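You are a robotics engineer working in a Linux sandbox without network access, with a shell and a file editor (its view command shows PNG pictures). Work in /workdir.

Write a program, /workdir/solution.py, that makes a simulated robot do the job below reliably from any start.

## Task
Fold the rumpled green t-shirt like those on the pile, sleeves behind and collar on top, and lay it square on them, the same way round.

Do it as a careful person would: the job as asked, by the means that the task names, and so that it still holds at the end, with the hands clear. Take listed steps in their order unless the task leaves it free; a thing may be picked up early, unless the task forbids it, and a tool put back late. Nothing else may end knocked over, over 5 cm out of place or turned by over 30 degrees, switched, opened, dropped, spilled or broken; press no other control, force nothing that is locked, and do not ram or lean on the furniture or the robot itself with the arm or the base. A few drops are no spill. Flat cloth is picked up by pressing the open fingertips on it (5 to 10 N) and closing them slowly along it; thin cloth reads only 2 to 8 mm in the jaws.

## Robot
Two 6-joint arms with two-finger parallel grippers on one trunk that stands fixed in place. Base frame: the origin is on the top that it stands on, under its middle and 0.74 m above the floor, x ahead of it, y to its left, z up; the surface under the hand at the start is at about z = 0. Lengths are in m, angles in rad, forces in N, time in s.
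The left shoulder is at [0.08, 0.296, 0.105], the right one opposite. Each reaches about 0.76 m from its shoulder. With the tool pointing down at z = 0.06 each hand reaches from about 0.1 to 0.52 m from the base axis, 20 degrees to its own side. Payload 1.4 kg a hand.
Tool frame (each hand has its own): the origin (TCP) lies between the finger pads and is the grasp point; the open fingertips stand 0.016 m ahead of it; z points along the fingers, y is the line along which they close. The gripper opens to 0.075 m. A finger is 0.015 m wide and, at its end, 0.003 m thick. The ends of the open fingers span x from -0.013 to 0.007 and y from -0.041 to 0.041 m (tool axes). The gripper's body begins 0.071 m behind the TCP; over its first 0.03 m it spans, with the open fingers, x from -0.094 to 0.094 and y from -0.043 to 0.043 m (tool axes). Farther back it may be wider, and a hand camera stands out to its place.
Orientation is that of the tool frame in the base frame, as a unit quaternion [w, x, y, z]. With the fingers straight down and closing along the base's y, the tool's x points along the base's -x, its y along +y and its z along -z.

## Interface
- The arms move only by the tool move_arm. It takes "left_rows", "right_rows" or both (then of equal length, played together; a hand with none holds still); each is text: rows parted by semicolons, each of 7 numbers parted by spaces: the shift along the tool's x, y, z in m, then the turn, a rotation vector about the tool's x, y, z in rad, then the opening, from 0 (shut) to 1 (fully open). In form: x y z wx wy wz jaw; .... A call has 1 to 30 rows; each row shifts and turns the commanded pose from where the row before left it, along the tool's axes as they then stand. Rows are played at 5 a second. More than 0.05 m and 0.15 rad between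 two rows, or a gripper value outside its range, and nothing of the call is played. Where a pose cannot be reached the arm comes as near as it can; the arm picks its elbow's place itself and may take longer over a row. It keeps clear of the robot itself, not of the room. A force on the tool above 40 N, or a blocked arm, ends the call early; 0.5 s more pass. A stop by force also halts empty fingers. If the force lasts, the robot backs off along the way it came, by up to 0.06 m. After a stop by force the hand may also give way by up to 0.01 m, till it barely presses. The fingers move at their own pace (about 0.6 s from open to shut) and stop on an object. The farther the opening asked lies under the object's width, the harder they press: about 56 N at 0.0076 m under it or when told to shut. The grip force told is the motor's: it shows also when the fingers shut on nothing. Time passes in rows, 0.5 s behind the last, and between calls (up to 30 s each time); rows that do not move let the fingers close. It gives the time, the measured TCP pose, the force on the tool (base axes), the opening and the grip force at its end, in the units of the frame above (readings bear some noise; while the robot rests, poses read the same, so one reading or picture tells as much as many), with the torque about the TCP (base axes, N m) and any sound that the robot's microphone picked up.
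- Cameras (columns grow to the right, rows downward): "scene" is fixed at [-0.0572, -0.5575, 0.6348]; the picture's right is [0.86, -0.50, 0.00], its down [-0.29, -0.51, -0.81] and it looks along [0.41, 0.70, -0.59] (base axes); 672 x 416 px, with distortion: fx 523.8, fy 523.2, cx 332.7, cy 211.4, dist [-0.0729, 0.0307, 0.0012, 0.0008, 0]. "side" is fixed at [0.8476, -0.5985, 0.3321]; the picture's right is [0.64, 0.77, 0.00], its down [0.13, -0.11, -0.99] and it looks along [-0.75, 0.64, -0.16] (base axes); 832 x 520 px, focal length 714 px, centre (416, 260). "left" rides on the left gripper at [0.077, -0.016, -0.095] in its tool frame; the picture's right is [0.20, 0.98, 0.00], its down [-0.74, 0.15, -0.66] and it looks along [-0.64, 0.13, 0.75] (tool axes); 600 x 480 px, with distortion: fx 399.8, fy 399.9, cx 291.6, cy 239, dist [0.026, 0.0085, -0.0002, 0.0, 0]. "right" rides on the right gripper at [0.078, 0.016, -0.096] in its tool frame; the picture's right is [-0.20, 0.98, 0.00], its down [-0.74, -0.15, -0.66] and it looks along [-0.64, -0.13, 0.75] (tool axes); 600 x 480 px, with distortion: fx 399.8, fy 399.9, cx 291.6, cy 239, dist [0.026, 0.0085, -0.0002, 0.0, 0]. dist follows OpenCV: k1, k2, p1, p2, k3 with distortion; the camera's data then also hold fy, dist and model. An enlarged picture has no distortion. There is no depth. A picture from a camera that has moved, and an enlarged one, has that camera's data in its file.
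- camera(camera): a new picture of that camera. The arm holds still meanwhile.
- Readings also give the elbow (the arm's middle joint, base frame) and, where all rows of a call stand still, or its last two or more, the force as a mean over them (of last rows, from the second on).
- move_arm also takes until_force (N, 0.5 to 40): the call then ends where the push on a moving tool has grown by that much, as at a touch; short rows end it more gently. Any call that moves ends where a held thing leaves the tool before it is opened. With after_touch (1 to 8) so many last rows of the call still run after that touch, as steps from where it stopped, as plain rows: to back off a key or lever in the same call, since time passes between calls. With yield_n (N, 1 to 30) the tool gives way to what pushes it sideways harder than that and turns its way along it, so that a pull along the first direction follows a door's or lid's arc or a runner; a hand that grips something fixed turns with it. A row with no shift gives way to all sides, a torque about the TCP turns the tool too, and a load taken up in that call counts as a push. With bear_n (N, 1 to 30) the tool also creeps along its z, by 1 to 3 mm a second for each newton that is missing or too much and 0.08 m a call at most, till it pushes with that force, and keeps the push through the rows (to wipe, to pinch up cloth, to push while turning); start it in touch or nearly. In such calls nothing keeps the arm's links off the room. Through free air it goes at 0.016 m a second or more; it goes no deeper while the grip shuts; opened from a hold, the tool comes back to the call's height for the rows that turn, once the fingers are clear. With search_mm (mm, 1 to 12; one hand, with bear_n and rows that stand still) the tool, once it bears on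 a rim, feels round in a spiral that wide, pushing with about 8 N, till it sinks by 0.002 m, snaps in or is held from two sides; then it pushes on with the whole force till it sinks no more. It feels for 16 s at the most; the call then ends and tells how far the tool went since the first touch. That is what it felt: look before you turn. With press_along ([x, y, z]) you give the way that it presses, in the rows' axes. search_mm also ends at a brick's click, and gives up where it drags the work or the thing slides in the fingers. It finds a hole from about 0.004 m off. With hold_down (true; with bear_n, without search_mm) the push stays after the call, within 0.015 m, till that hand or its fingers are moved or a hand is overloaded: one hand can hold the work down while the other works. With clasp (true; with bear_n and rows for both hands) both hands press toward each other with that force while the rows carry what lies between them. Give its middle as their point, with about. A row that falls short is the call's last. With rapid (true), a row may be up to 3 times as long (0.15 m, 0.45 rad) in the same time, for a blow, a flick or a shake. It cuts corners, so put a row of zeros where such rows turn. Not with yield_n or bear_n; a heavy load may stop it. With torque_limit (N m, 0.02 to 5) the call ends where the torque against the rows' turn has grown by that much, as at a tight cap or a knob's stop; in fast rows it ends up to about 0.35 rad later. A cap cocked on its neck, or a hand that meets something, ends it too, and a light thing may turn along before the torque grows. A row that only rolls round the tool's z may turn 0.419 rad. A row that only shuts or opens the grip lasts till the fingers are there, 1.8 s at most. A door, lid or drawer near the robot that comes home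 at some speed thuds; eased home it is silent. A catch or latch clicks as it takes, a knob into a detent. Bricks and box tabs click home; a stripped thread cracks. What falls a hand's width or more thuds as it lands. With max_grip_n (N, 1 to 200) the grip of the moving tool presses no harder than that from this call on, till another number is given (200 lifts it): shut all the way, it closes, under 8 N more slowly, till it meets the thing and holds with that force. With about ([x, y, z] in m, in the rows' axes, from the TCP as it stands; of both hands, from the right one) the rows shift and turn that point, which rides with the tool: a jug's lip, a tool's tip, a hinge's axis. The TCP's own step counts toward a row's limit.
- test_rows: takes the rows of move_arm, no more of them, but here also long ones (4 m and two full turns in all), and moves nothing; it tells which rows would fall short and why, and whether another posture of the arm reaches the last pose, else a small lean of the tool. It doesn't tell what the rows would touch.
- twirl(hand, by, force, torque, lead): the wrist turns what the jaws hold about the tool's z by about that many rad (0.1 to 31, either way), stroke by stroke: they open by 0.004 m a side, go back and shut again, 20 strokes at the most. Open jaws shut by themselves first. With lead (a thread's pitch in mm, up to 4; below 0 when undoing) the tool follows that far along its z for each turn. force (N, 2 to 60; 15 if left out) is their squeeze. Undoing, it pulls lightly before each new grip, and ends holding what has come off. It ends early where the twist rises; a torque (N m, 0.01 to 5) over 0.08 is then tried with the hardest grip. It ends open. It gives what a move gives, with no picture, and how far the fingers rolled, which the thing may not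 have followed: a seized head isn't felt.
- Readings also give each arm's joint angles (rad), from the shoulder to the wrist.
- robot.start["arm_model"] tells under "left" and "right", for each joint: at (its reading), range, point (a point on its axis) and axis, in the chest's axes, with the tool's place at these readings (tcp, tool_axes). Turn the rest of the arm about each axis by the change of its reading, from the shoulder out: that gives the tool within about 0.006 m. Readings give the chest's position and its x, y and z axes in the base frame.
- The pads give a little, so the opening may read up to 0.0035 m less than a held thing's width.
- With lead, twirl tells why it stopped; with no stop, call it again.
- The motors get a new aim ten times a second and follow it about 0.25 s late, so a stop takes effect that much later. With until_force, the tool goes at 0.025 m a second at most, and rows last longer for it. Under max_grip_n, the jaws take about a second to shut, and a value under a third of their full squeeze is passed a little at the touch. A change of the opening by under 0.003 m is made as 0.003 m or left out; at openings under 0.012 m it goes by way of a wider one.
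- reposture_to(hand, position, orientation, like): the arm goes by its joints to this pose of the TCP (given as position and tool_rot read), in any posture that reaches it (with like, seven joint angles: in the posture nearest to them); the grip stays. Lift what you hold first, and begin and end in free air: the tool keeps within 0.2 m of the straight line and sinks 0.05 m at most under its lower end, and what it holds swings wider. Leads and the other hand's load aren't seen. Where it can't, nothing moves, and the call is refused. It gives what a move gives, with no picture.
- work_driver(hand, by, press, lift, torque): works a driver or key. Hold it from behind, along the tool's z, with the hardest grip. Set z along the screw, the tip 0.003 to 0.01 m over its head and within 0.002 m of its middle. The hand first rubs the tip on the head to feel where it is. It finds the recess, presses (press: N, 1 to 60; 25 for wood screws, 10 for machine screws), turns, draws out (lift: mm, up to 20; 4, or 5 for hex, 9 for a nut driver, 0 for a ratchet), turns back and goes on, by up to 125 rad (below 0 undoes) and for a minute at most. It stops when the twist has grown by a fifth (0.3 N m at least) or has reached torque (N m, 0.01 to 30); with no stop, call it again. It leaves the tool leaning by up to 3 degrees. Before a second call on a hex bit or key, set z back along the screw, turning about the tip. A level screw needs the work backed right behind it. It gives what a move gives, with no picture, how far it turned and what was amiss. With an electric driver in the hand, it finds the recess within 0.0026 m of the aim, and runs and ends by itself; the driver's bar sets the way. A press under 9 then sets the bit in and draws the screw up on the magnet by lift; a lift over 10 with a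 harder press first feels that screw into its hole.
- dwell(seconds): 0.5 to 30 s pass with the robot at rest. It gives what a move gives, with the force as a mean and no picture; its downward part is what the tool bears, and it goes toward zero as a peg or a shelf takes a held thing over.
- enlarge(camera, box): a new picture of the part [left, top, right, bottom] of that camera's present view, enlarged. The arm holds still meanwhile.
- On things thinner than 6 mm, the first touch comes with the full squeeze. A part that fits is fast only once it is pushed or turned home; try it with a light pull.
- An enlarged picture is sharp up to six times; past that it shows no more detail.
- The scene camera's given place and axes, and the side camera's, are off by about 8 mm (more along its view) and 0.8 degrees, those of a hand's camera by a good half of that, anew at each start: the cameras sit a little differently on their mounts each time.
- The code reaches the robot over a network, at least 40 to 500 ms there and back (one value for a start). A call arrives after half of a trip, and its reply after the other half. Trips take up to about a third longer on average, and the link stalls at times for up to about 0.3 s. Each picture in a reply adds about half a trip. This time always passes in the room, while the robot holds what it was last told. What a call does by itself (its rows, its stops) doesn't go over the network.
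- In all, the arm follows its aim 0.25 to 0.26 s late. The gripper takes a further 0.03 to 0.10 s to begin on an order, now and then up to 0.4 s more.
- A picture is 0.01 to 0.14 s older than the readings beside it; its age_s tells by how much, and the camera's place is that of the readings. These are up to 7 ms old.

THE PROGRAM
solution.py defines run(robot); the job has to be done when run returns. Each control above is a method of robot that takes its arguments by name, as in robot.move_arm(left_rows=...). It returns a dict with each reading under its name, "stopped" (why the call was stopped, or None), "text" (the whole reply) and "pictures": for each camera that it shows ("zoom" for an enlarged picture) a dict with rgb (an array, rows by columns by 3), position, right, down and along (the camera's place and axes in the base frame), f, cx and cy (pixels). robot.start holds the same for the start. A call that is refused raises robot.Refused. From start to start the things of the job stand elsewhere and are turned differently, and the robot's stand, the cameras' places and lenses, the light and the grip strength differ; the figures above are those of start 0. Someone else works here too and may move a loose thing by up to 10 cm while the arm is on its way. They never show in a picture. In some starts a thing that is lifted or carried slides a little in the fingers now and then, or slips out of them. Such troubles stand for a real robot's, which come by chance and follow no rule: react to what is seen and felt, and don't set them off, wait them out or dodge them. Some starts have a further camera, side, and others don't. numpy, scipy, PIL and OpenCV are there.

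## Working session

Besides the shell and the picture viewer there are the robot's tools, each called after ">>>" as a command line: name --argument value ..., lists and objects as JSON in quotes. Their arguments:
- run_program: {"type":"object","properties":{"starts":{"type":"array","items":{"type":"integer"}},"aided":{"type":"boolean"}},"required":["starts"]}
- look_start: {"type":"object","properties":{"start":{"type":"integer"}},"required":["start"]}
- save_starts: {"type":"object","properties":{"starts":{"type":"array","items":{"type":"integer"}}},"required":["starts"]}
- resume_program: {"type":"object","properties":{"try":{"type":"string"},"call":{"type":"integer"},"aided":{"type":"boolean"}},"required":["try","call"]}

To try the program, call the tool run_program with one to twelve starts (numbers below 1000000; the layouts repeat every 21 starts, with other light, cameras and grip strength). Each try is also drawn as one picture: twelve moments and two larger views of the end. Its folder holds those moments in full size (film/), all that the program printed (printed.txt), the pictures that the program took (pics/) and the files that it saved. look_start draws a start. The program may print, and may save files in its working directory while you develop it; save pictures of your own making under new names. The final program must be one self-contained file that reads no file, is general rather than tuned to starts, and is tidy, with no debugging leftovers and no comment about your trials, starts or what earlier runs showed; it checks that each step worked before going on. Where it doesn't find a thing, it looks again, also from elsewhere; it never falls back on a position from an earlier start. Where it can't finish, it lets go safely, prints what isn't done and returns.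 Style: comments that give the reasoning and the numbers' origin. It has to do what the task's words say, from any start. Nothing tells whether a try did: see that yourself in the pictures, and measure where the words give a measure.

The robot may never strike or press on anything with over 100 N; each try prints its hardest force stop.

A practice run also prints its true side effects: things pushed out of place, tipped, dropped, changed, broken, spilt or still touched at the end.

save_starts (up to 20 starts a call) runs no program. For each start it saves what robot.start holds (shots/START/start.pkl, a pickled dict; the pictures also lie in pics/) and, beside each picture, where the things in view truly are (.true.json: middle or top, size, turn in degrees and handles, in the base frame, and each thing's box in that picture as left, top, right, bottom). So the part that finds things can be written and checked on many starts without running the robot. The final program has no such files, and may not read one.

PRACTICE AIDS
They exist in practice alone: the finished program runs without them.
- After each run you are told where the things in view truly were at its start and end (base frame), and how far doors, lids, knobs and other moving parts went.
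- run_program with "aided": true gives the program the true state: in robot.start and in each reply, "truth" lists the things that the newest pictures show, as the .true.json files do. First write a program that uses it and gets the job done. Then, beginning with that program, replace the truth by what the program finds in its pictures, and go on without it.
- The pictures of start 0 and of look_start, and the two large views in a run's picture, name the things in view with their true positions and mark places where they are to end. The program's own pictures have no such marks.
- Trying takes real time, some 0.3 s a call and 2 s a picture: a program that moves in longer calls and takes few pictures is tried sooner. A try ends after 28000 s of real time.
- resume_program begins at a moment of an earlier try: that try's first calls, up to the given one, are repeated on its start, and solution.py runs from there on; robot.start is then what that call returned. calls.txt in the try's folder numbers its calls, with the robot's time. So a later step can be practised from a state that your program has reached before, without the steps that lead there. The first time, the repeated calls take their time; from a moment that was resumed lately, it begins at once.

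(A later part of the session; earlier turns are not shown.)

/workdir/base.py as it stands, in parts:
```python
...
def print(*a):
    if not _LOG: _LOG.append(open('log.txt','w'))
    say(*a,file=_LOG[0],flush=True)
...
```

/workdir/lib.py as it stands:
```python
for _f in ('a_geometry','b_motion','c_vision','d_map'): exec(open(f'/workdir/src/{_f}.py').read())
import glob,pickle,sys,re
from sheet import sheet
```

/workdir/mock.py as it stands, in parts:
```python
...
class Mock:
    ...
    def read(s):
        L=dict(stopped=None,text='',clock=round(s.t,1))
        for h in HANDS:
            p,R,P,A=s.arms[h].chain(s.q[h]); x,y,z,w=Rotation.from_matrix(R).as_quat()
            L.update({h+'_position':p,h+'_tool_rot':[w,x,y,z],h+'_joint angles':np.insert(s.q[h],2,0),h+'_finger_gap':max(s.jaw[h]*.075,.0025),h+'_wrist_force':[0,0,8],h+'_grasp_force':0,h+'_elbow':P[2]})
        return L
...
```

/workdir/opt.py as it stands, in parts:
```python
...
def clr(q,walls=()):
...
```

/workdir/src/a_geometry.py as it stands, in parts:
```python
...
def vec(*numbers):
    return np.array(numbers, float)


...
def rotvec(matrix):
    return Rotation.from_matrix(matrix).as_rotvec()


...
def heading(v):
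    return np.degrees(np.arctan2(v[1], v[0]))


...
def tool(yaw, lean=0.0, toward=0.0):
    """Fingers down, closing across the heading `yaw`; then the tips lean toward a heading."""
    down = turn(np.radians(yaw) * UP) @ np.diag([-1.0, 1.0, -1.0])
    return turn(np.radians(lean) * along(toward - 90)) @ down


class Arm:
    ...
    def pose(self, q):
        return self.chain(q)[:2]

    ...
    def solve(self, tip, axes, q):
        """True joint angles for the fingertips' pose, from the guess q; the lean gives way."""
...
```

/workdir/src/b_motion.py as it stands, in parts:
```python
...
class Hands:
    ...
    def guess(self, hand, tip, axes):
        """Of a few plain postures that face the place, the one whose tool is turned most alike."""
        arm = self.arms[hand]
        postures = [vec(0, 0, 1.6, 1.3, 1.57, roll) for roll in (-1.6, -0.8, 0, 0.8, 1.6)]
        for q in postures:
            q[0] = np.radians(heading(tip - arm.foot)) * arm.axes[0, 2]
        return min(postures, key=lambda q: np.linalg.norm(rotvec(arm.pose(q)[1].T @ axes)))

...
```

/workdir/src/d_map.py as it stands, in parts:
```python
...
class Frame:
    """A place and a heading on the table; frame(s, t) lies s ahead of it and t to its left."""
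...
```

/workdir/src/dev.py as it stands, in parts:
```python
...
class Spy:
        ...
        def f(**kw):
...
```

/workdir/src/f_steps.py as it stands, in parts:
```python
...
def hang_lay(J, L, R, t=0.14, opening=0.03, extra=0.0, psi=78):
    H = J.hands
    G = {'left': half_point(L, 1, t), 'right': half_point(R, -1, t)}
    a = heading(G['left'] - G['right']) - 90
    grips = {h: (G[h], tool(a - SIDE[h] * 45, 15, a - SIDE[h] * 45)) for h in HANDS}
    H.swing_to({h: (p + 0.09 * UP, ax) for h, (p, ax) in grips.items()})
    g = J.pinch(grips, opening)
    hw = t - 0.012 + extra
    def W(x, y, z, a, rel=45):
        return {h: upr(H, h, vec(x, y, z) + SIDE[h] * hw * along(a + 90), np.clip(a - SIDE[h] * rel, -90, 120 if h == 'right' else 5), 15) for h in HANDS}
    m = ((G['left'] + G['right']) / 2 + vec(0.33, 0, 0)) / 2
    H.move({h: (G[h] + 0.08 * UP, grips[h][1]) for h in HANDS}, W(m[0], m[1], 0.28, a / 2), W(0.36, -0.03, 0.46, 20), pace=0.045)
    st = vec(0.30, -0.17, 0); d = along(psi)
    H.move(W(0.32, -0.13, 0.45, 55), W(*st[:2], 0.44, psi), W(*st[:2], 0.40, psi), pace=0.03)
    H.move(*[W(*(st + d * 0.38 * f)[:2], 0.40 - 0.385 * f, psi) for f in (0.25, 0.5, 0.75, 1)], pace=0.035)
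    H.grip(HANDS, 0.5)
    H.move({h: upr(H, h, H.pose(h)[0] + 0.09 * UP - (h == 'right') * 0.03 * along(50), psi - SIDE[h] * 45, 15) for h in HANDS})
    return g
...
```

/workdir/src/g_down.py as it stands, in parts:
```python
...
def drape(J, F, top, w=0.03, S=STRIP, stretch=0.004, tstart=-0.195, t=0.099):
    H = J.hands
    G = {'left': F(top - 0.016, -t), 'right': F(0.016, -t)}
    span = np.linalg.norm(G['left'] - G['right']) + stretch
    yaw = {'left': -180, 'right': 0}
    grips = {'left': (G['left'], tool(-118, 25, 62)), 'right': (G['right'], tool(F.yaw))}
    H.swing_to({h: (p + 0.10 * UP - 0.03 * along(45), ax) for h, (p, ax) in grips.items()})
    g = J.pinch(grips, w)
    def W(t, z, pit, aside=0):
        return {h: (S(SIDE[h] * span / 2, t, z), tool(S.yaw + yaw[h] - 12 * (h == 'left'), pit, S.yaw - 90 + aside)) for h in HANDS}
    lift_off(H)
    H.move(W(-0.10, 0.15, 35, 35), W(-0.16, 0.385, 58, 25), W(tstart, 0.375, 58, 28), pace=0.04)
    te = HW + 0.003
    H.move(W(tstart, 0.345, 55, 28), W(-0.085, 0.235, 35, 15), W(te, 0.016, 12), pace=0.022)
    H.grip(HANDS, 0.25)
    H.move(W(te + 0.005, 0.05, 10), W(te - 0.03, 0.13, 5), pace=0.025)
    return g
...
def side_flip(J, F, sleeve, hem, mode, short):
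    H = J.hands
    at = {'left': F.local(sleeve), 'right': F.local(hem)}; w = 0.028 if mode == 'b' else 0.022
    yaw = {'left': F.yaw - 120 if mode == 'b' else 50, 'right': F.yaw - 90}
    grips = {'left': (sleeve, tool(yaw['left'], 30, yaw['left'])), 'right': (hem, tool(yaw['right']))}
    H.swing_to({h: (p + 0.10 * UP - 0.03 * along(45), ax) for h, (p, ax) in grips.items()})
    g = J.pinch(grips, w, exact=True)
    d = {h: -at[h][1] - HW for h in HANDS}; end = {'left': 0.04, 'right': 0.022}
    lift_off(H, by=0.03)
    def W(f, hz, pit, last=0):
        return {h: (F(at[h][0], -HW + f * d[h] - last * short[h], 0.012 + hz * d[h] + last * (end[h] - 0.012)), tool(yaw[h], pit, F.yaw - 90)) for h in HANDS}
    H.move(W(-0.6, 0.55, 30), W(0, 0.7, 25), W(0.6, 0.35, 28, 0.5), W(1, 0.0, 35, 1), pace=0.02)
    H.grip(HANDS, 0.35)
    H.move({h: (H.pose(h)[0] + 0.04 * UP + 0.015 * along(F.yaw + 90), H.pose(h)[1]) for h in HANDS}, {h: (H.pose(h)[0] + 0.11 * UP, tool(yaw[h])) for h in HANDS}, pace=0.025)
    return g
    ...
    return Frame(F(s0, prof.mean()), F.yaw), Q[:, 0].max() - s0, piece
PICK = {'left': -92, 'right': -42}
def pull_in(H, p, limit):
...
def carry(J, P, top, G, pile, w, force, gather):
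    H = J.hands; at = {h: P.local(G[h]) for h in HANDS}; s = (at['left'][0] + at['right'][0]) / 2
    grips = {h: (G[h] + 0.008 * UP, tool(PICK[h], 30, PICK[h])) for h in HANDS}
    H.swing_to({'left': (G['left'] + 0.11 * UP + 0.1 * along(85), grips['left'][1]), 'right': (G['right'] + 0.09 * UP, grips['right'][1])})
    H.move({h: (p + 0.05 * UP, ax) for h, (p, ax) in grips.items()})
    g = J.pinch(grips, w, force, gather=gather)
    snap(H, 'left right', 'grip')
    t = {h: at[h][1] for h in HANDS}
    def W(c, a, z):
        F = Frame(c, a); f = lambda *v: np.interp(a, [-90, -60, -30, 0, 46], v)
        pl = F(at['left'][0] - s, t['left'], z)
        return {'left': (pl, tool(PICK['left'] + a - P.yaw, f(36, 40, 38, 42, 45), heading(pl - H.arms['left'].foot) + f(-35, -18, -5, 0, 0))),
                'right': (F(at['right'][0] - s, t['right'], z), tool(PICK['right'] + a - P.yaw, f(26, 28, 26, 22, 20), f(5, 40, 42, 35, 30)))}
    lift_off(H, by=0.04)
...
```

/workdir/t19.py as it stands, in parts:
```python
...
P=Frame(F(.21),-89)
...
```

```bash
cd /workdir && cat mock.py opt.py t19.py t18.py maps.py mk.sh
```

```text
"""kinematic stand-in for the robot: reports elbow angle, IK errors and clearances per call"""
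import pickle, numpy as np, os
os.makedirs('/tmp/mock',exist_ok=True); os.chdir('/tmp/mock')
G={}; exec(open('/workdir/solution.py').read(),G); globals().update({k:v for k,v in G.items() if not k.startswith('__')})
S0=pickle.load(open('/workdir/shots/2/start.pkl','rb'))
def spheres(arm,q):
    p,R,P,A=arm.chain(q); S=[];N=[]
    def add(c,r,n): S.append([*c,r]); N.append(n)
    add(arm.foot+[0,0,.04],.045,'base'); add(P[1],.05,'base')
    for f in np.linspace(.15,.85,6): add(P[1]+(P[2]-P[1])*f,.035,'upper')
    add(P[2],.055,'elbow')
    for f in np.linspace(.15,.85,6): add(P[2]+(P[3]-P[2])*f,.033,'fore')
    add(P[3],.04,'w1'); hub=p-R[:,2]*0.171; d=P[4]-hub; d/=np.linalg.norm(d); add(hub+d*0.085,.04,'w2'); add(hub+d*0.04,.04,'w2')
    for z in(-.19,-.15,-.11): add(p+R[:,2]*z,.036,'motor')
    for x in(-.075,-.04,.04,.075):
        for y in(-.025,.025): add(p+R@[x,y,-.085],.02,'body')
    add(p+R@[.105,0,-.125],.025,'cam'); add(p+R@[0,0,-.035],.02,'finger')
    return np.array(S),N
MAST=np.array([[0,0,0.03,.055]]+[[*(vec(0,0,.08)+(vec(-.057,-.557,.66)-vec(0,0,.08))*f*0),.02] for f in np.linspace(0,1,2)]+[[-0.02*z,0,z,.025] for z in np.linspace(.1,.8,15)])
class Mock:
    class Refused(Exception): pass
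    def __init__(s,quiet=False):
        s.start=dict(S0); s.arms={h:Arm(S0['arm_model'][h],vec(0,0,.1049)) for h in HANDS}
        for a in s.arms.values(): a.low=a.low-0.05; a.high=a.high+0.05; a.low[2]=0.25; a.within_reach=lambda t,x:x
        s.q={h:np.array(S0[h+'_joint angles'])[Arm.MOVING] for h in HANDS}; s.cmd={h:s.arms[h].pose(s.q[h]) for h in HANDS}; s.jaw={h:1 for h in HANDS}; s.n=0; s.t=0; s.quiet=quiet; s.worst={}
        s.start=dict(S0,**s.read())
    def read(s):
        L=dict(stopped=None,text='',clock=round(s.t,1))
        for h in HANDS:
            p,R,P,A=s.arms[h].chain(s.q[h]); x,y,z,w=Rotation.from_matrix(R).as_quat()
            L.update({h+'_position':p,h+'_tool_rot':[w,x,y,z],h+'_joint angles':np.insert(s.q[h],2,0),h+'_finger_gap':max(s.jaw[h]*.075,.0025),h+'_wrist_force':[0,0,8],h+'_grasp_force':0,h+'_elbow':P[2]})
        return L
    def move_arm(s,**kw):
        rows={h:np.array([[float(x) for x in r.split()] for r in kw[h+'_rows'].split(';')]) for h in HANDS if h+'_rows' in kw}; s.n+=1
        W={}
        def rec(k,v,tag=''):
            if k not in W or v<W[k][0]: W[k]=(v,tag)
        for i in range(len(next(iter(rows.values())))):
            for h in rows:
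                r=rows[h][i]; assert np.linalg.norm(r[:3])<=.05*(3 if kw.get('rapid') else 1) and np.linalg.norm(r[3:6])<=.15*(3 if kw.get('rapid') else 1) and 0<=r[6]<=1,r
                p,R=s.cmd[h]; s.cmd[h]=p,R=p+R@r[:3],R@turn(r[3:6]); s.jaw[h]=r[6]
                if 'bear_n' in kw: s.cmd[h]=p,R=p-UP*(p+TIP*R[:,2])[2]+UP*.004,R
                q=s.arms[h].solve(p+TIP*R[:,2],R,s.q[h]); rec('jump',-np.abs(q-s.q[h]).max(),h[0]); s.q[h]=q; pp,RR=s.arms[h].pose(q)
                rec('ik',-np.linalg.norm(pp-p)-0.1*np.linalg.norm(rotvec(RR.T@R)),h[0]); rec('elbow',q[2],h[0])
            (a,na),(b,nb)=[spheres(s.arms[h],s.q[h]) for h in HANDS]
            D=np.linalg.norm(a[:,None,:3]-b[None,:,:3],axis=2)-a[:,3:]-b[:,3]; i,j=np.unravel_index(D.argmin(),D.shape); rec('arms',D.min(),na[i]+'/'+nb[j])
            c=np.r_[a,b]; n=['l'+x for x in na]+['r'+x for x in nb]; mv=np.array(['base' not in x for x in n])
            for k,d in dict(w45=0.54-c[:,:2]@along(45)[:2]-c[:,3],s45=0.40-c[:,:2]@along(135)[:2]-c[:,3],w0=0.595-c[:,0]-c[:,3],s0=0.47-c[:,1]-c[:,3],table=np.where(mv,c[:,2]-c[:,3],1),mast=(np.linalg.norm(c[:,None,:3]-MAST[None,:,:3],axis=2)-c[:,3:]-MAST[:,3]).min(1)).items(): rec(k,d.min(),n[d.argmin()])
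            for hh,(x,nx) in zip('lr',((a,na),(b,nb))):
                lo=np.array([m in('base','upper') for m in nx]); hi=np.array([m in('motor','body','cam','finger') for m in nx])
                rec('self',(np.linalg.norm(x[lo][:,None,:3]-x[hi][None,:,:3],axis=2)-x[lo][:,3:]-x[hi][:,3]).min(),hh)
            s.t+=.2
        s.t+=.7; lim=dict(jump=-.4,ik=-.003,elbow=.6,arms=.03,w45=.015,s45=.025,w0=.015,s0=.025,table=.01,mast=.025,self=.02)
        bad=[f'{k} {v:.3f} {t}' for k,(v,t) in W.items() if v<lim[k]]
        for k,v in W.items(): s.worst[k]=min(s.worst.get(k,(9,'')),v)
        if bad and not s.quiet: print(s.n,{h[0]:(s.cmd[h][0]*1e3).round().astype(int).tolist() for h in rows},bad)
        return s.read()
    def camera(s,camera): return {'pictures':{camera:S0['pictures'][camera if camera!='side' else 'scene']}}
    def dwell(s,seconds): return s.read()
def fresh(quiet=False):
    r=Spy(Mock(quiet)); J=Job(r); r.H=J.hands; return J
G['snap']=lambda *a:None
"""offline: best tool orientations for two fingertip places"""
exec(open('/workdir/mock.py').read())
from scipy.optimize import minimize
J=fresh(True); H=J.hands
def clr(q,walls=()):
    (a,na),(b,nb)=[spheres(H.arms[h],x) for h,x in zip(HANDS,q)]
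    D=np.linalg.norm(a[:,None,:3]-b[None,:,:3],axis=2)-a[:,3:]-b[:,3]
    fa=np.array([n=='finger' for n in na]); D[fa]+=0.03; D[:,fa]+=0.03
    c=np.r_[a,b]; n=na+nb; mv=np.array([x not in('base','finger') for x in n])
    T=c[mv,2]-c[mv,3]+0.03
    lo=np.array([m in('base','upper') for m in na]); hi=np.array([m in('motor','body','cam','finger') for m in na])
    Sf=[(np.linalg.norm(x[lo][:,None,:3]-x[hi][None,:,:3],axis=2)-x[lo][:,3:]-x[hi][:,3]).min()+0.02 for x in (a,b)]
    W=[(d-c[:,:2]@along(w)[:2]-c[:,3]).min()+0.02 for w,d in walls]
    i,j=np.unravel_index(D.argmin(),D.shape)
    return D,T,Sf,W,na[i]+'/'+nb[j]

from scipy.optimize import least_squares
def describe(h,q):
    p,R=H.arms[h].pose(q); z=R[:,2]; lean=np.degrees(np.arccos(np.clip(-z[2],-1,1))); to=heading(z)
    D=turn(-np.radians(lean)*along(to-90))@R
    return p+TIP*z,heading(-D[:,0]),lean,to
def best(pl,pr,yl,yr,maxlean=60,maxskew=45,walls=(),x0=None,want=0.07,tilt=90):
    def f(x):
        r=[]
        for h,q,p,y in (('left',x[:6],pl,yl),('right',x[6:],pr,yr)):
            tip,yaw,lean,to=describe(h,q); sk=wrap(yaw-y); R=H.arms[h].pose(q)[1]
            r+=[*(20*(tip-p)),sk*2e-4,lean*2e-4,max(0,abs(sk)-maxskew)*.02,max(0,lean-maxlean)*.02,max(0,np.degrees(np.arcsin(min(1,abs(R[2,1]))))-tilt)*.02]
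        D,T,Sf,W,_=clr((x[:6],x[6:]),walls); al=np.r_[D.min(0),D.min(1),T,Sf,W]
        return np.r_[r,np.maximum(0,want-al)**2*30]
    lo=np.r_[H.arms['left'].low,H.arms['right'].low]; hi=np.r_[H.arms['left'].high,H.arms['right'].high]
    st=[np.concatenate([H.arms[h].solve(p,tool(y),H.guess(h,p,tool(y))) for h,p,y in (('left',pl,yl),('right',pr,yr))])]+([x0] if x0 is not None else [])
    x=min((least_squares(f,np.clip(s,lo+1e-3,hi-1e-3),bounds=(lo,hi),max_nfev=60) for s in st),key=lambda r:r.cost).x
    D,T,Sf,W,nm=clr((x[:6],x[6:]),walls)
    def d(h,q,p): tip,yaw,lean,to=describe(h,q); return f"yaw {yaw:4.0f} lean {lean:2.0f} to {to:4.0f} e{np.linalg.norm(tip-p)*1e3:.0f}"
    return x,f"L {d('left',x[:6],pl)} | R {d('right',x[6:],pr)} | arms {D.min():.3f} {nm} table {T.min()-.03:.3f} self {min(Sf)-.02:.3f} {np.round(np.array(W)-.02,3) if W else ''}"
exec(open('/workdir/mock.py').read())
J=fresh(); H=J.hands; H.swing({h:PARK for h in HANDS}); H.view=lambda h:None
J.look(); print('drape'); drape(J,Frame((0.303,-0.156),78),0.40); J.look()
F=Frame(STRIP(-0.205),91)
for mode in 'ab': print('side'); side_flip(J,F,F(0.295,-0.222),F(.025,-.15),mode,dict(left=.03,right=.022)); J.look()
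print('collar'); collar_flip(J,F,0.43,dict(left=F(.41,-.068),right=F(.41,.068))); print('look'); J.look(); print(J.hands.robot.r.worst)
P=Frame(F(.21),-89)
for c,a in (((.506,-.296),46),((.541,-.331),46),((.298,-.417),1),((.248,-.467),1),((.198,-.517),1)):
    print('carry',c); J.hands.robot.r.worst={}; carry(J,P,.225,dict(left=P(.185,.06),right=P(.185,-.06)),Frame(c,a),.05,8,True); inspect(J,Frame(c,a)); print(J.hands.robot.r.worst['arms']); J.look()
exec(open('/workdir/opt.py').read())
WL=((45,.56),(135,.39),(0,.62))
S=Frame((0.315,0.025),91)
def go(name,pts,**kw):
    x=None
    for pl,pr,yl,yr,ml in pts:
        x,s=best(pl,pr,yl,yr,ml,x0=x,walls=WL,tilt=3 if ml==30 else 90,**kw); print(name,(pl*1e3).round(),(pr*1e3).round(),s)
go('flip',[(S(s,-.074,z),S(s,.074,z),-72,76,ml) for s,z,ml in ((.195,0,30),(.15,.06,60),(0,.175,60),(-.1,.11,60),(-.2,.025,60))],maxskew=6)
for yl,yr in ((-89,-30),(-89,-45),(-70,-30),(-89,80),(-89,-5)):
  go(f'pick {yl} {yr}',[(S(s,-.065,z),S(s,.065,z),yl,yr,ml) for s,z,ml in ((-.18,0.01,30),(-.12,0.01,30),(-.08,.2,60))],maxskew=6)
"""maps.py RUN tags(comma) cols w : cropped maps / photos, per start"""
from lib import *
runs=sorted([r for x in sys.argv[1].split(',') for r in glob.glob(f'runs/{x}*')],key=lambda r:(r[5:8],int(re.findall(r'start(\d+)',r)[0])))
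ims=[];lab=[]
for r in runs:
    for tag in sys.argv[2].split(','):
        for f in sorted(glob.glob(f'{r}/{tag[0]}_*{tag[1:]}.jpg')):
            im=cv2.imread(f)
            if tag[0]=='m':
                g=(im[...,1].astype(int)-im[...,2]>12).astype(np.uint8); g=cv2.morphologyEx(g,cv2.MORPH_OPEN,np.ones((7,7)))
                n,l,st,c=cv2.connectedComponentsWithStats(g); k=1+st[1:,4].argmax() if n>1 else 0
                h=180 if re.search('end|pile|pack',tag) else 290; cx,cy=int(st[k,0]+st[k,2]/2),int(st[k,1]+st[k,3]/2)
                im=cv2.getRectSubPix(im,(2*h,int(2*h*(0.55 if 'strip' in tag and len(sys.argv)>5 else 1))),(cx,cy))
            ims.append(im); lab.append(r[5:].replace('start','s')+' '+f.split('/')[-1][6:-4])
sheet(ims,'v/a.png',int(sys.argv[3]),int(sys.argv[4]),lab); print(len(ims))
#!/bin/bash
cd /workdir; cat src/a_geometry.py src/b_motion.py src/c_vision.py src/d_map.py src/dev.py src/e_job.py "$@" > solution.py; python -m py_compile solution.py
```

View /workdir/start0/pics/000_scene.png

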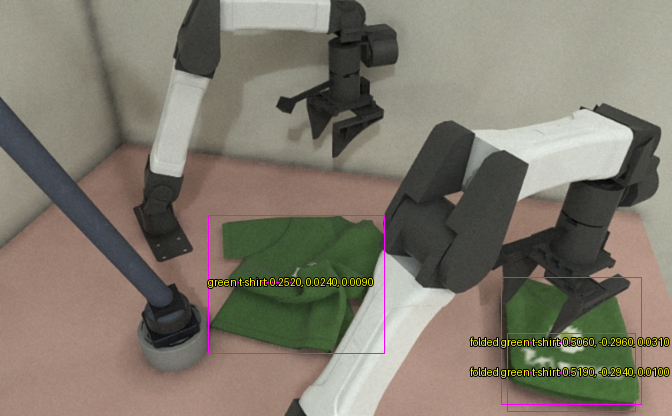

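```bash
cd /workdir && python maps.py 025 mflat,mhalf,mback,mpack 4 400; ls runs | tail -8; cat shots/0/pics/000_scene.true.json | head -80
```

```text
16
021_start9
022_start17
023_start17
024_start9
025_start0
025_start3
025_start4
025_start9
{"time_s": 0.0, "things": [{"name": "green t-shirt", "centre": [0.252, 0.024, 0.009], "corners": [[0.168, 0.248, 0.003], [0.054, 0.009, 0.002], [0.397, -0.131, 0.003], [0.426, 0.103, 0.007]], "top_z": 0.051, "own_corners": [[0.054, 0.009, 0.002], [0.245, -0.136, 0.002], [0.403, -0.12, 0.002], [0.18, 0.248, 0.003]], "lies_open": 0.64, "neck": [0.404, 0.105, 0.002], "box": [208, 215, 384, 353]}, {"name": "folded green t-shirt", "centre": [0.506, -0.296, 0.031], "size": [0.189, 0.229, 0.021], "yaw": -44.0, "tilt": 0, "foot_top_z": [0.021, 0.042], "box": [501, 277, 641, 404]}, {"name": "folded green t-shirt", "centre": [0.519, -0.294, 0.01], "size": [0.189, 0.229, 0.021], "yaw": -46.0, "tilt": 0, "foot_top_z": [-0.002, 0.022], "box": [507, 333, 635, 411]}]}
```

View /workdir/v/a.png

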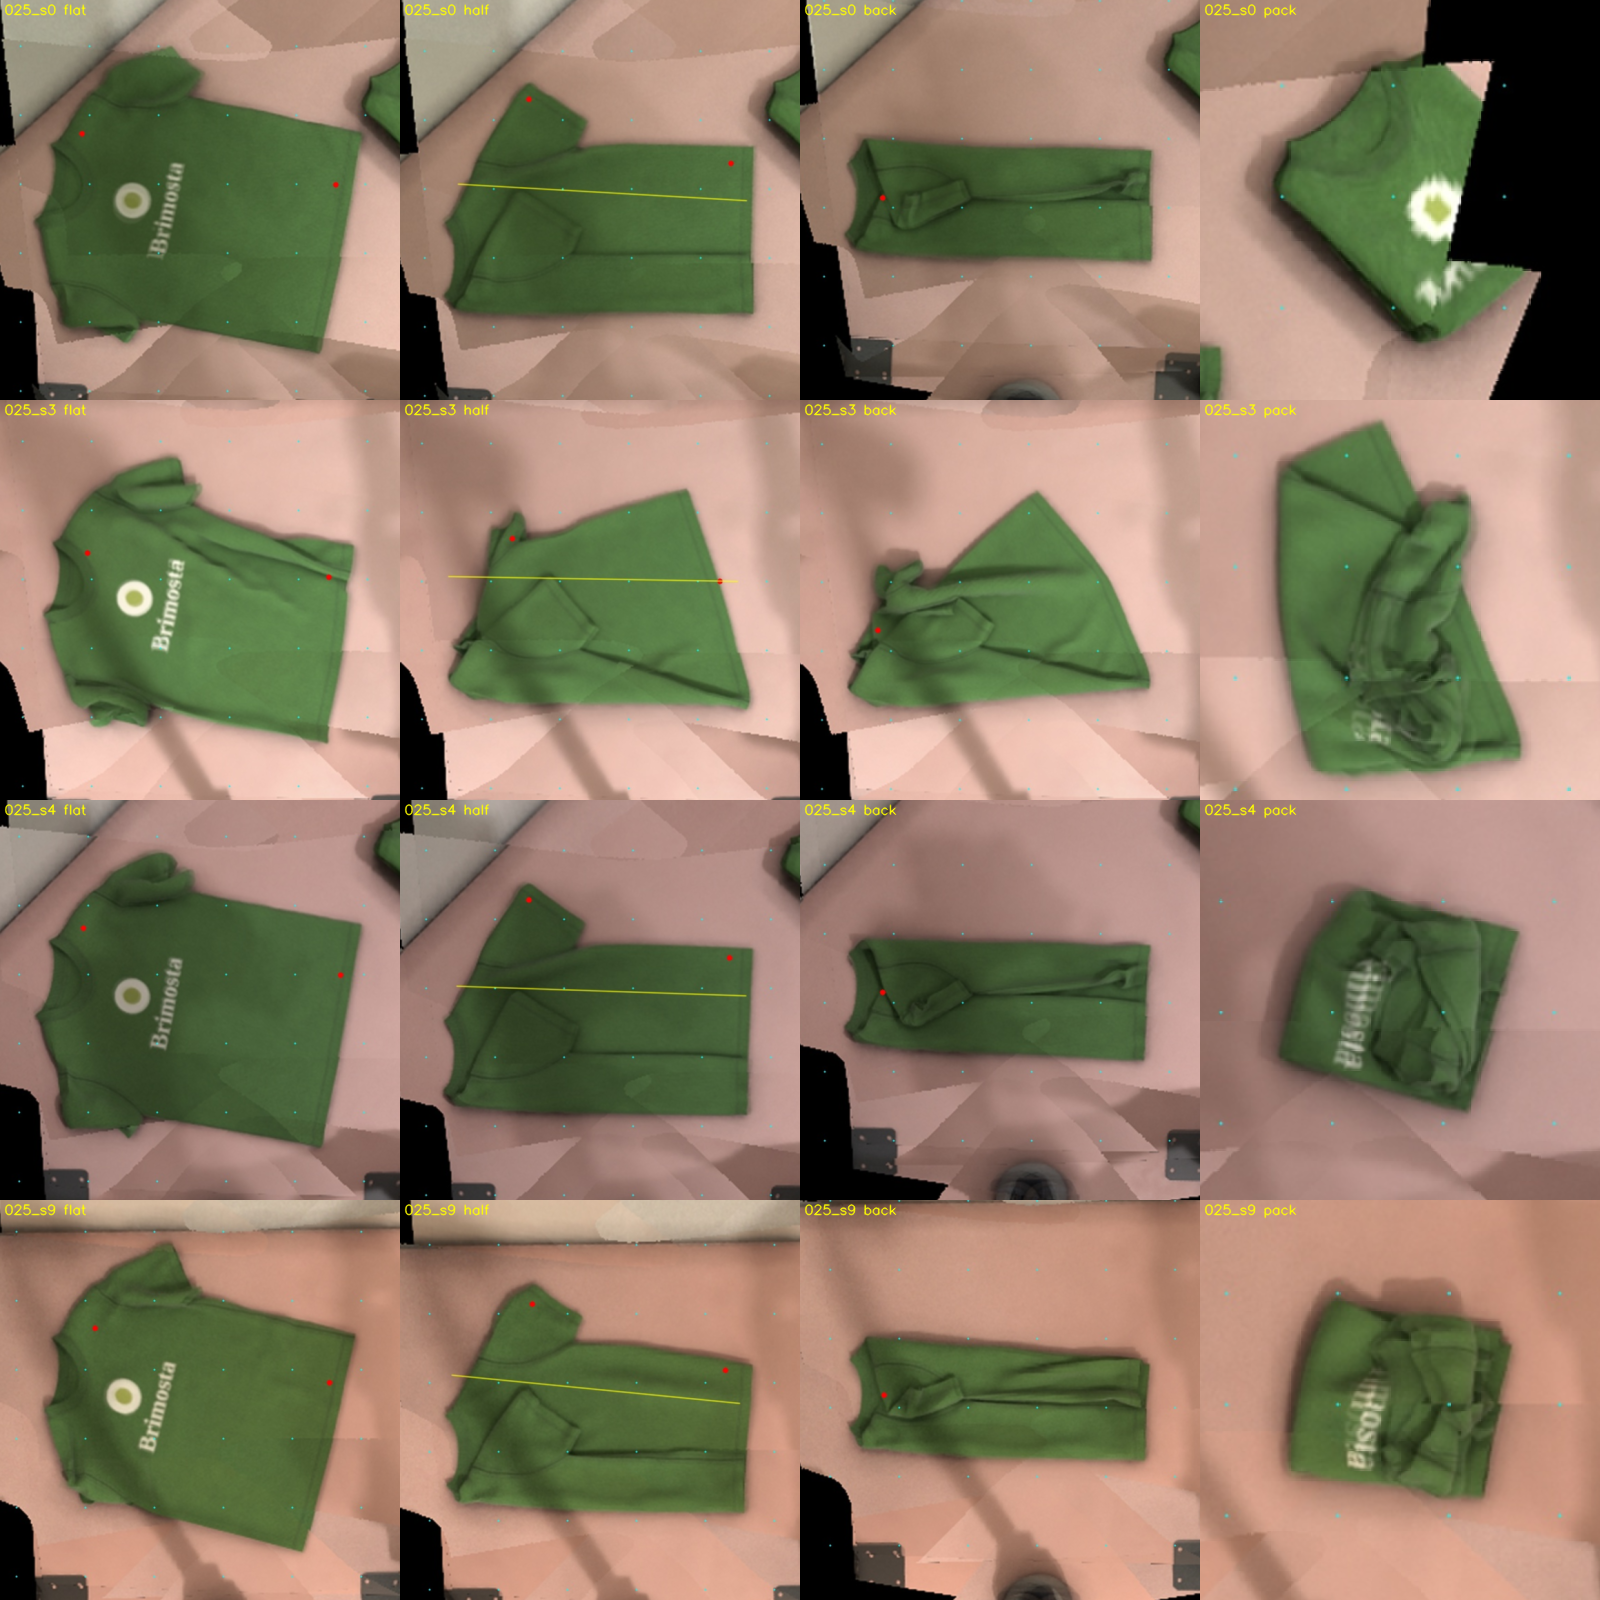

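```bash
cd /workdir && python - <<'E'
import re
s=open('src/g_down.py').read()
s=s.replace("tool(-118, 25, 62)","tool(-140, 25, 40)")
s=s.replace("'right': (hem, tool(yaw['right']))}","'right': (hem, tool(yaw['right'], 18, yaw['right']))}")
s=s.replace("PICK = {'left': -92, 'right': -42}","PICK = {'left': -92, 'right': -22}")
s=s.replace("f(26, 28, 26, 22, 20), f(5, 40, 42, 35, 30)","f(26, 26, 24, 20, 20), f(10, 40, 45, 46, 40)")
open('src/g_down.py','w').write(s)
E
sed -i 's/P(.185,.06),right=P(.185,-.06)/P(.185,.063),right=P(.185,-.063)/' t19.py
./mk.sh src/f_steps.py src/g_down.py src/x20.py && python t19.py
```

```text
1 {'l': [243, 302, 309], 'r': [243, -301, 309]} ['w45 -0.045 lw2']
drape
8 {'l': [475, 195, 30], 'r': [403, -161, 32]} ['w45 -0.000 lcam']
9 {'l': [475, 195, 19]} ['w45 -0.000 lcam']
10 {'l': [475, 195, 19]} ['w45 -0.000 lcam']
11 {'r': [403, -161, 20]} ['w45 -0.000 lcam']
12 {'r': [403, -161, 20]} ['w45 -0.000 lcam']
13 {'l': [475, 195, 19], 'r': [403, -161, 20]} ['w45 -0.000 lcam']
14 {'l': [474, 195, 54], 'r': [403, -161, 55]} ['w45 -0.000 lcam']
15 {'l': [493, 208, 381], 'r': [501, -164, 382]} ['w45 0.010 lcam']
side
side
39 {'l': [528, 123, 30], 'r': [463, -152, 31]} ['w0 0.015 lbody']
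40 {'l': [528, 123, 18]} ['w0 0.015 lbody']
41 {'l': [528, 123, 18]} ['w0 0.015 lbody']
42 {'r': [463, -152, 19]} ['w0 0.015 lbody']
43 {'r': [463, -152, 19]} ['w0 0.015 lbody']
44 {'l': [528, 123, 18], 'r': [463, -152, 19]} ['w0 0.015 lbody']
45 {'l': [528, 123, 48], 'r': [463, -152, 49]} ['w0 0.015 lbody']
collar
look
{'jump': (np.float64(-0.21400922400609712), 'r'), 'ik': (np.float64(-3.0714066698770914e-05), 'l'), 'elbow': (np.float64(0.8751199733316642), 'l'), 'arms': (np.float64(0.03449263366730646), 'fore/w2'), 'w45': (np.float64(-0.045029382934849004), 'lw2'), 's45': (np.float64(0.044821342450467865), 'lelbow'), 'w0': (np.float64(0.014827214635984926), 'lbody'), 's0': (np.float64(0.0549240296076045), 'lelbow'), 'table': (np.float64(0.027110041613388054), 'lfinger'), 'mast': (np.float64(0.0880692192280153), 'relbow'), 'self': (np.float64(0.03998971934247555), 'r')}
carry (0.506, -0.296)
77 {'l': [363, -145, 17], 'r': [250, -147, 18]} ['arms 0.019 body/body']
78 {'l': [363, -145, 17], 'r': [250, -147, 18]} ['arms 0.019 body/body']
79 {'l': [363, -145, 57], 'r': [250, -146, 58]} ['arms 0.019 body/body']
80 {'l': [377, -44, 242], 'r': [246, -58, 244]} ['arms 0.020 body/body']
residual [0. 0. 0.] run 0.19
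81 {'l': [372, -322, 271], 'r': [459, -426, 282]} ['arms 0.025 body/body']
82 {'l': [502, -190, 77], 'r': [594, -291, 82]} ['w0 -0.032 rbody']
83 {'l': [502, -190, 77], 'r': [594, -291, 82]} ['w0 -0.032 rbody']
84 {'l': [494, -182, 166], 'r': [599, -298, 170]} ['w0 -0.031 rbody']
85 {'l': [403, -4, 246]} ['w0 -0.019 rbody']
86 {'l': [243, 302, 309]} ['w0 -0.019 rbody']
87 {'l': [243, 302, 309], 'r': [536, -277, 268]} ['w0 -0.010 rbody']
(np.float64(0.01884896397322808), 'body/body')
carry (0.541, -0.331)
100 {'l': [363, -145, 17], 'r': [250, -147, 18]} ['arms 0.019 body/body']
101 {'l': [363, -145, 17], 'r': [250, -147, 18]} ['arms 0.019 body/body']
102 {'l': [363, -145, 57], 'r': [250, -146, 58]} ['arms 0.019 body/body']
103 {'l': [377, -44, 242], 'r': [246, -58, 244]} ['arms 0.020 body/body']
residual [  9. -10.   0.] run 0.185
104 {'l': [390, -333, 270], 'r': [477, -436, 282]} ['arms 0.025 body/body']
105 {'l': [528, -215, 75], 'r': [619, -316, 81]} ['w0 -0.048 rbody']
106 {'l': [528, -215, 75], 'r': [619, -316, 81]} ['w0 -0.048 rbody']
107 {'l': [520, -207, 164], 'r': [624, -323, 169]} ['w0 -0.048 rbody']
108 {'l': [428, -29, 244]} ['w0 -0.037 rbody']
109 {'l': [243, 302, 309]} ['w0 -0.037 rbody']
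110 {'l': [243, 302, 309], 'r': [562, -308, 246]} ['w0 -0.028 rbody']
111 {'l': [243, 302, 309], 'r': [563, -312, 249]} ['w0 -0.002 rbody']
112 {'l': [243, 302, 309], 'r': [556, -389, 249]} ['w0 -0.001 rbody']
(np.float64(0.01883472153718863), 'body/body')
carry (0.298, -0.417)
124 {'l': [363, -145, 17], 'r': [250, -147, 18]} ['arms 0.019 body/body']
125 {'l': [363, -145, 17], 'r': [250, -147, 18]} ['arms 0.019 body/body']
126 {'l': [363, -145, 57], 'r': [250, -146, 58]} ['arms 0.019 body/body']
127 {'l': [377, -43, 242], 'r': [246, -58, 244]} ['arms 0.020 body/body']
residual [  5. -11.   0.] run 0.19
128 {'l': [171, -330, 275], 'r': [167, -466, 282]} ['arms 0.017 cam/upper']
129 {'l': [358, -328, 75], 'r': [362, -471, 83]} ['arms -0.004 cam/upper']
(np.float64(-0.004480732709422133), 'cam/upper')
carry (0.248, -0.467)
147 {'l': [363, -145, 17], 'r': [250, -147, 18]} ['arms 0.019 body/body']
148 {'l': [363, -145, 17], 'r': [250, -147, 18]} ['arms 0.019 body/body']
149 {'l': [363, -145, 57], 'r': [250, -146, 58]} ['arms 0.019 body/body']
150 {'l': [377, -43, 242], 'r': [246, -58, 244]} ['arms 0.020 body/body']
residual [ 14. -37.   0.] run 0.14
151 {'l': [163, -353, 273], 'r': [160, -489, 282]} ['arms 0.001 cam/upper']
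152 {'l': [301, -352, 75], 'r': [304, -496, 83]} ['arms -0.027 cam/upper']
153 {'l': [301, -352, 75], 'r': [304, -496, 83]} ['arms 0.028 cam/base']
(np.float64(-0.027018018957524766), 'cam/upper')
carry (0.198, -0.517)
170 {'l': [363, -145, 17], 'r': [250, -147, 18]} ['arms 0.019 body/body']
171 {'l': [363, -145, 17], 'r': [250, -147, 18]} ['arms 0.019 body/body']
172 {'l': [363, -145, 57], 'r': [250, -146, 58]} ['arms 0.019 body/body']
173 {'l': [377, -43, 242], 'r': [246, -58, 244]} ['arms 0.020 body/body']
residual [ 19. -69.   0.] run 0.085
174 {'l': [163, -370, 272], 'r': [159, -506, 282]} ['arms -0.006 cam/upper']
175 {'l': [246, -370, 75], 'r': [249, -514, 83]} ['arms -0.038 cam/upper']
176 {'l': [246, -370, 75], 'r': [249, -514, 83]} ['arms -0.015 cam/base']
177 {'l': [246, -359, 164], 'r': [247, -522, 173]} ['arms -0.011 cam/base']
(np.float64(-0.03771954473610997), 'cam/upper')
```

```bash
cd /workdir && cat > t21.py <<'E'
exec(open('/workdir/opt.py').read())
S=Frame((0.315,0.025),91)
def one(pl,pr,yl,ll,yr,lr):
    q=[H.arms[h].solve(p,tool(y,l,y),H.guess(h,p,tool(y,l,y))) for h,p,y,l in (('left',pl,yl,ll),('right',pr,yr,lr))]
    D,T,Sf,W,nm=clr(q); e=[np.linalg.norm(rotvec(H.arms[h].pose(x)[1].T@tool(y,l,y))) for h,x,y,l in (('left',q[0],yl,ll),('right',q[1],yr,lr))]
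    return D.min(),nm,T.min()-.03,min(Sf)-.02,max(e)
for yr in (-75,-60,-45,-30,-15,0):
  for yl in (-110,-92,-75):
    R=[]
    for ll in (10,20,30,40):
        for lr in (-10,0,15,30,40):
            r=one(S(-.17,-.055,.01),S(-.17,.062,.01),yl,ll,yr,lr)
            if r[4]<.03 and r[2]>.015 and r[3]>.02: R.append((round(r[0],3),ll,lr,r[1]))
    print(yr,yl,sorted(R)[::-1][:3])
E
python t21.py
```

```text
-75 -110 [(np.float64(0.04), 40, -10, 'body/w2'), (np.float64(0.021), 40, 0, 'body/w2'), (np.float64(0.007), 40, 15, 'body/w2')]
-75 -92 [(np.float64(0.033), 40, -10, 'body/w2'), (np.float64(0.015), 40, 0, 'body/w2'), (np.float64(0.014), 30, -10, 'body/w2')]
-75 -75 [(np.float64(0.026), 40, -10, 'body/body'), (np.float64(0.01), 40, 0, 'body/w2'), (np.float64(0.01), 30, -10, 'body/w2')]
-60 -110 [(np.float64(0.029), 40, 30, 'body/body'), (np.float64(0.026), 40, -10, 'body/w2'), (np.float64(0.014), 40, 15, 'body/w2')]
-60 -92 [(np.float64(0.02), 40, -10, 'body/w2'), (np.float64(0.013), 30, 30, 'w1/w2'), (np.float64(0.012), 40, 15, 'w2/w2')]
-60 -75 [(np.float64(0.014), 40, -10, 'body/w2'), (np.float64(0.004), 40, 0, 'body/w2'), (np.float64(-0.002), 30, -10, 'body/w2')]
-45 -110 [(np.float64(0.044), 40, 40, 'body/body'), (np.float64(0.029), 40, 30, 'body/body'), (np.float64(0.017), 40, 15, 'body/body')]
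-45 -92 [(np.float64(0.038), 40, 40, 'w1/w2'), (np.float64(0.035), 30, 40, 'fore/w2'), (np.float64(0.024), 30, 30, 'fore/w2')]
-45 -75 [(np.float64(0.021), 30, 40, 'motor/w2'), (np.float64(0.013), 40, 40, 'w1/w2'), (np.float64(0.006), 30, 30, 'motor/w2')]
-30 -110 [(np.float64(0.05), 40, 40, 'body/body'), (np.float64(0.031), 40, 30, 'body/body'), (np.float64(0.008), 40, 15, 'body/body')]
-30 -92 [(np.float64(0.049), 30, 40, 'body/body'), (np.float64(0.048), 40, 40, 'body/body'), (np.float64(0.03), 30, 30, 'body/body')]
-30 -75 [(np.float64(0.044), 30, 40, 'fore/w2'), (np.float64(0.034), 40, 40, 'w1/w2'), (np.float64(0.022), 30, 30, 'w1/w2')]
-15 -110 [(np.float64(0.057), 40, 40, 'body/body'), (np.float64(0.036), 40, 30, 'body/body'), (np.float64(0.006), 40, 15, 'body/body')]
-15 -92 [(np.float64(0.055), 30, 40, 'body/body'), (np.float64(0.054), 40, 40, 'body/body'), (np.float64(0.034), 30, 30, 'body/body')]
-15 -75 [(np.float64(0.053), 30, 40, 'body/body'), (np.float64(0.048), 40, 40, 'body/body'), (np.float64(0.031), 30, 30, 'body/body')]
0 -110 [(np.float64(0.064), 40, 40, 'body/body'), (np.float64(0.042), 40, 30, 'body/body'), (np.float64(0.011), 40, 15, 'body/body')]
0 -92 [(np.float64(0.061), 40, 40, 'body/body'), (np.float64(0.06), 30, 40, 'body/body'), (np.float64(0.039), 40, 30, 'body/body')]
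0 -75 [(np.float64(0.059), 30, 40, 'body/body'), (np.float64(0.054), 40, 40, 'body/body'), (np.float64(0.038), 30, 30, 'body/body')]
```

```bash
cd /workdir && python - <<'E'
s=open('src/g_down.py').read()
s=s.replace("PICK = {'left': -92, 'right': -22}","PICK = {'left': -92, 'right': -25}; LEAN = {'left': 32, 'right': 40}")
s=s.replace("tool(PICK[h], 30, PICK[h])","tool(PICK[h], LEAN[h], PICK[h])")
s=s.replace("f(26, 26, 24, 20, 20), f(10, 40, 45, 46, 40)","f(36, 34, 30, 22, 20), f(0, 30, 40, 46, 40)")
s=s.replace("tool(PICK['left'] + a - P.yaw, f(36, 40, 38, 42, 45), heading(pl - H.arms['left'].foot) + f(-35, -18, -5, 0, 0))","tool(PICK['left'] + a - P.yaw - f(0, 0, 5, 15, 10), f(36, 42, 48, 62, 50), heading(pl - H.arms['left'].foot) + f(-35, -22, -15, -15, -5))")
open('src/g_down.py','w').write(s)
s=open('src/f_steps.py').read()
s=s.replace("st = vec(0.30, -0.17, 0)","st = vec(0.275, -0.175, 0)")
open('src/f_steps.py','w').write(s)
E
sed -i 's/P(.185,.063),right=P(.185,-.063)/P(.185,.055),right=P(.185,-.064)/; s/Frame((0.303,-0.156),78)/Frame((0.278,-0.161),78)/' t19.py
./mk.sh src/f_steps.py src/g_down.py src/x20.py && python t19.py | grep -v "w0 -"
```

```text
1 {'l': [243, 302, 309], 'r': [243, -301, 309]} ['w45 -0.045 lw2']
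drape
side
side
39 {'l': [528, 123, 30], 'r': [463, -152, 31]} ['w0 0.015 lbody']
40 {'l': [528, 123, 18]} ['w0 0.015 lbody']
41 {'l': [528, 123, 18]} ['w0 0.015 lbody']
42 {'r': [463, -152, 19]} ['w0 0.015 lbody']
43 {'r': [463, -152, 19]} ['w0 0.015 lbody']
44 {'l': [528, 123, 18], 'r': [463, -152, 19]} ['w0 0.015 lbody']
45 {'l': [528, 123, 48], 'r': [463, -152, 49]} ['w0 0.015 lbody']
collar
look
{'jump': (np.float64(-0.21400589646407364), 'r'), 'ik': (np.float64(-3.0743465429101415e-05), 'l'), 'elbow': (np.float64(0.8746720313071953), 'l'), 'arms': (np.float64(0.03447631958498668), 'fore/w2'), 'w45': (np.float64(-0.045029382934849004), 'lw2'), 's45': (np.float64(0.04483713096094193), 'lelbow'), 'w0': (np.float64(0.014817799945153549), 'lbody'), 's0': (np.float64(0.054935823131668386), 'lelbow'), 'table': (np.float64(0.027109857609555785), 'lfinger'), 'mast': (np.float64(0.08807330269416425), 'relbow'), 'self': (np.float64(0.039994005483744786), 'r')}
carry (0.506, -0.296)
residual [0. 0. 0.] run 0.19
(np.float64(0.03266068319820313), 'body/body')
carry (0.541, -0.331)
residual [ 14. -16.   0.] run 0.185
(np.float64(0.032656363966682395), 'body/body')
carry (0.298, -0.417)
residual [  8. -18.   0.] run 0.19
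128 {'l': [358, -328, 75], 'r': [359, -466, 83]} ['arms 0.023 cam/upper']
(np.float64(0.022710325416213616), 'cam/upper')
carry (0.248, -0.467)
residual [ 16. -44.   0.] run 0.14
150 {'l': [165, -354, 273], 'r': [157, -483, 282]} ['arms 0.017 cam/upper']
151 {'l': [302, -352, 75], 'r': [301, -490, 83]} ['arms 0.004 cam/upper']
(np.float64(0.0036873722236755793), 'cam/upper')
carry (0.198, -0.517)
residual [ 21. -76.   0.] run 0.08
173 {'l': [170, -370, 272], 'r': [162, -500, 282]} ['arms 0.007 cam/upper']
174 {'l': [248, -370, 75], 'r': [246, -508, 83]} ['arms -0.006 cam/upper']
175 {'l': [248, -370, 75], 'r': [246, -508, 83]} ['arms 0.028 body/base']
(np.float64(-0.0063638954931705335), 'cam/upper')
```

```bash
cd /workdir && cat > variants.json <<'E'
{"all":{"mode":"b","short":{"left":0.03,"right":0.022},"w":0.05,"inset":0.012,"force":8,"gather":false},
"0":{},
"1":{"mode":"a","force":16},
"5":{"gather":true},
"6":{"mode":"a","gather":true,"force":16},
"7":{"w":0.06},
"8":{"mode":"a","w":0.06,"force":16},
"12":{"w":0.04,"force":25},
"13":{"mode":"a","w":0.06,"gather":true},
"10":{"force":16},
"16":{"mode":"a","force":4}}
E
```

```text
(no output)
```

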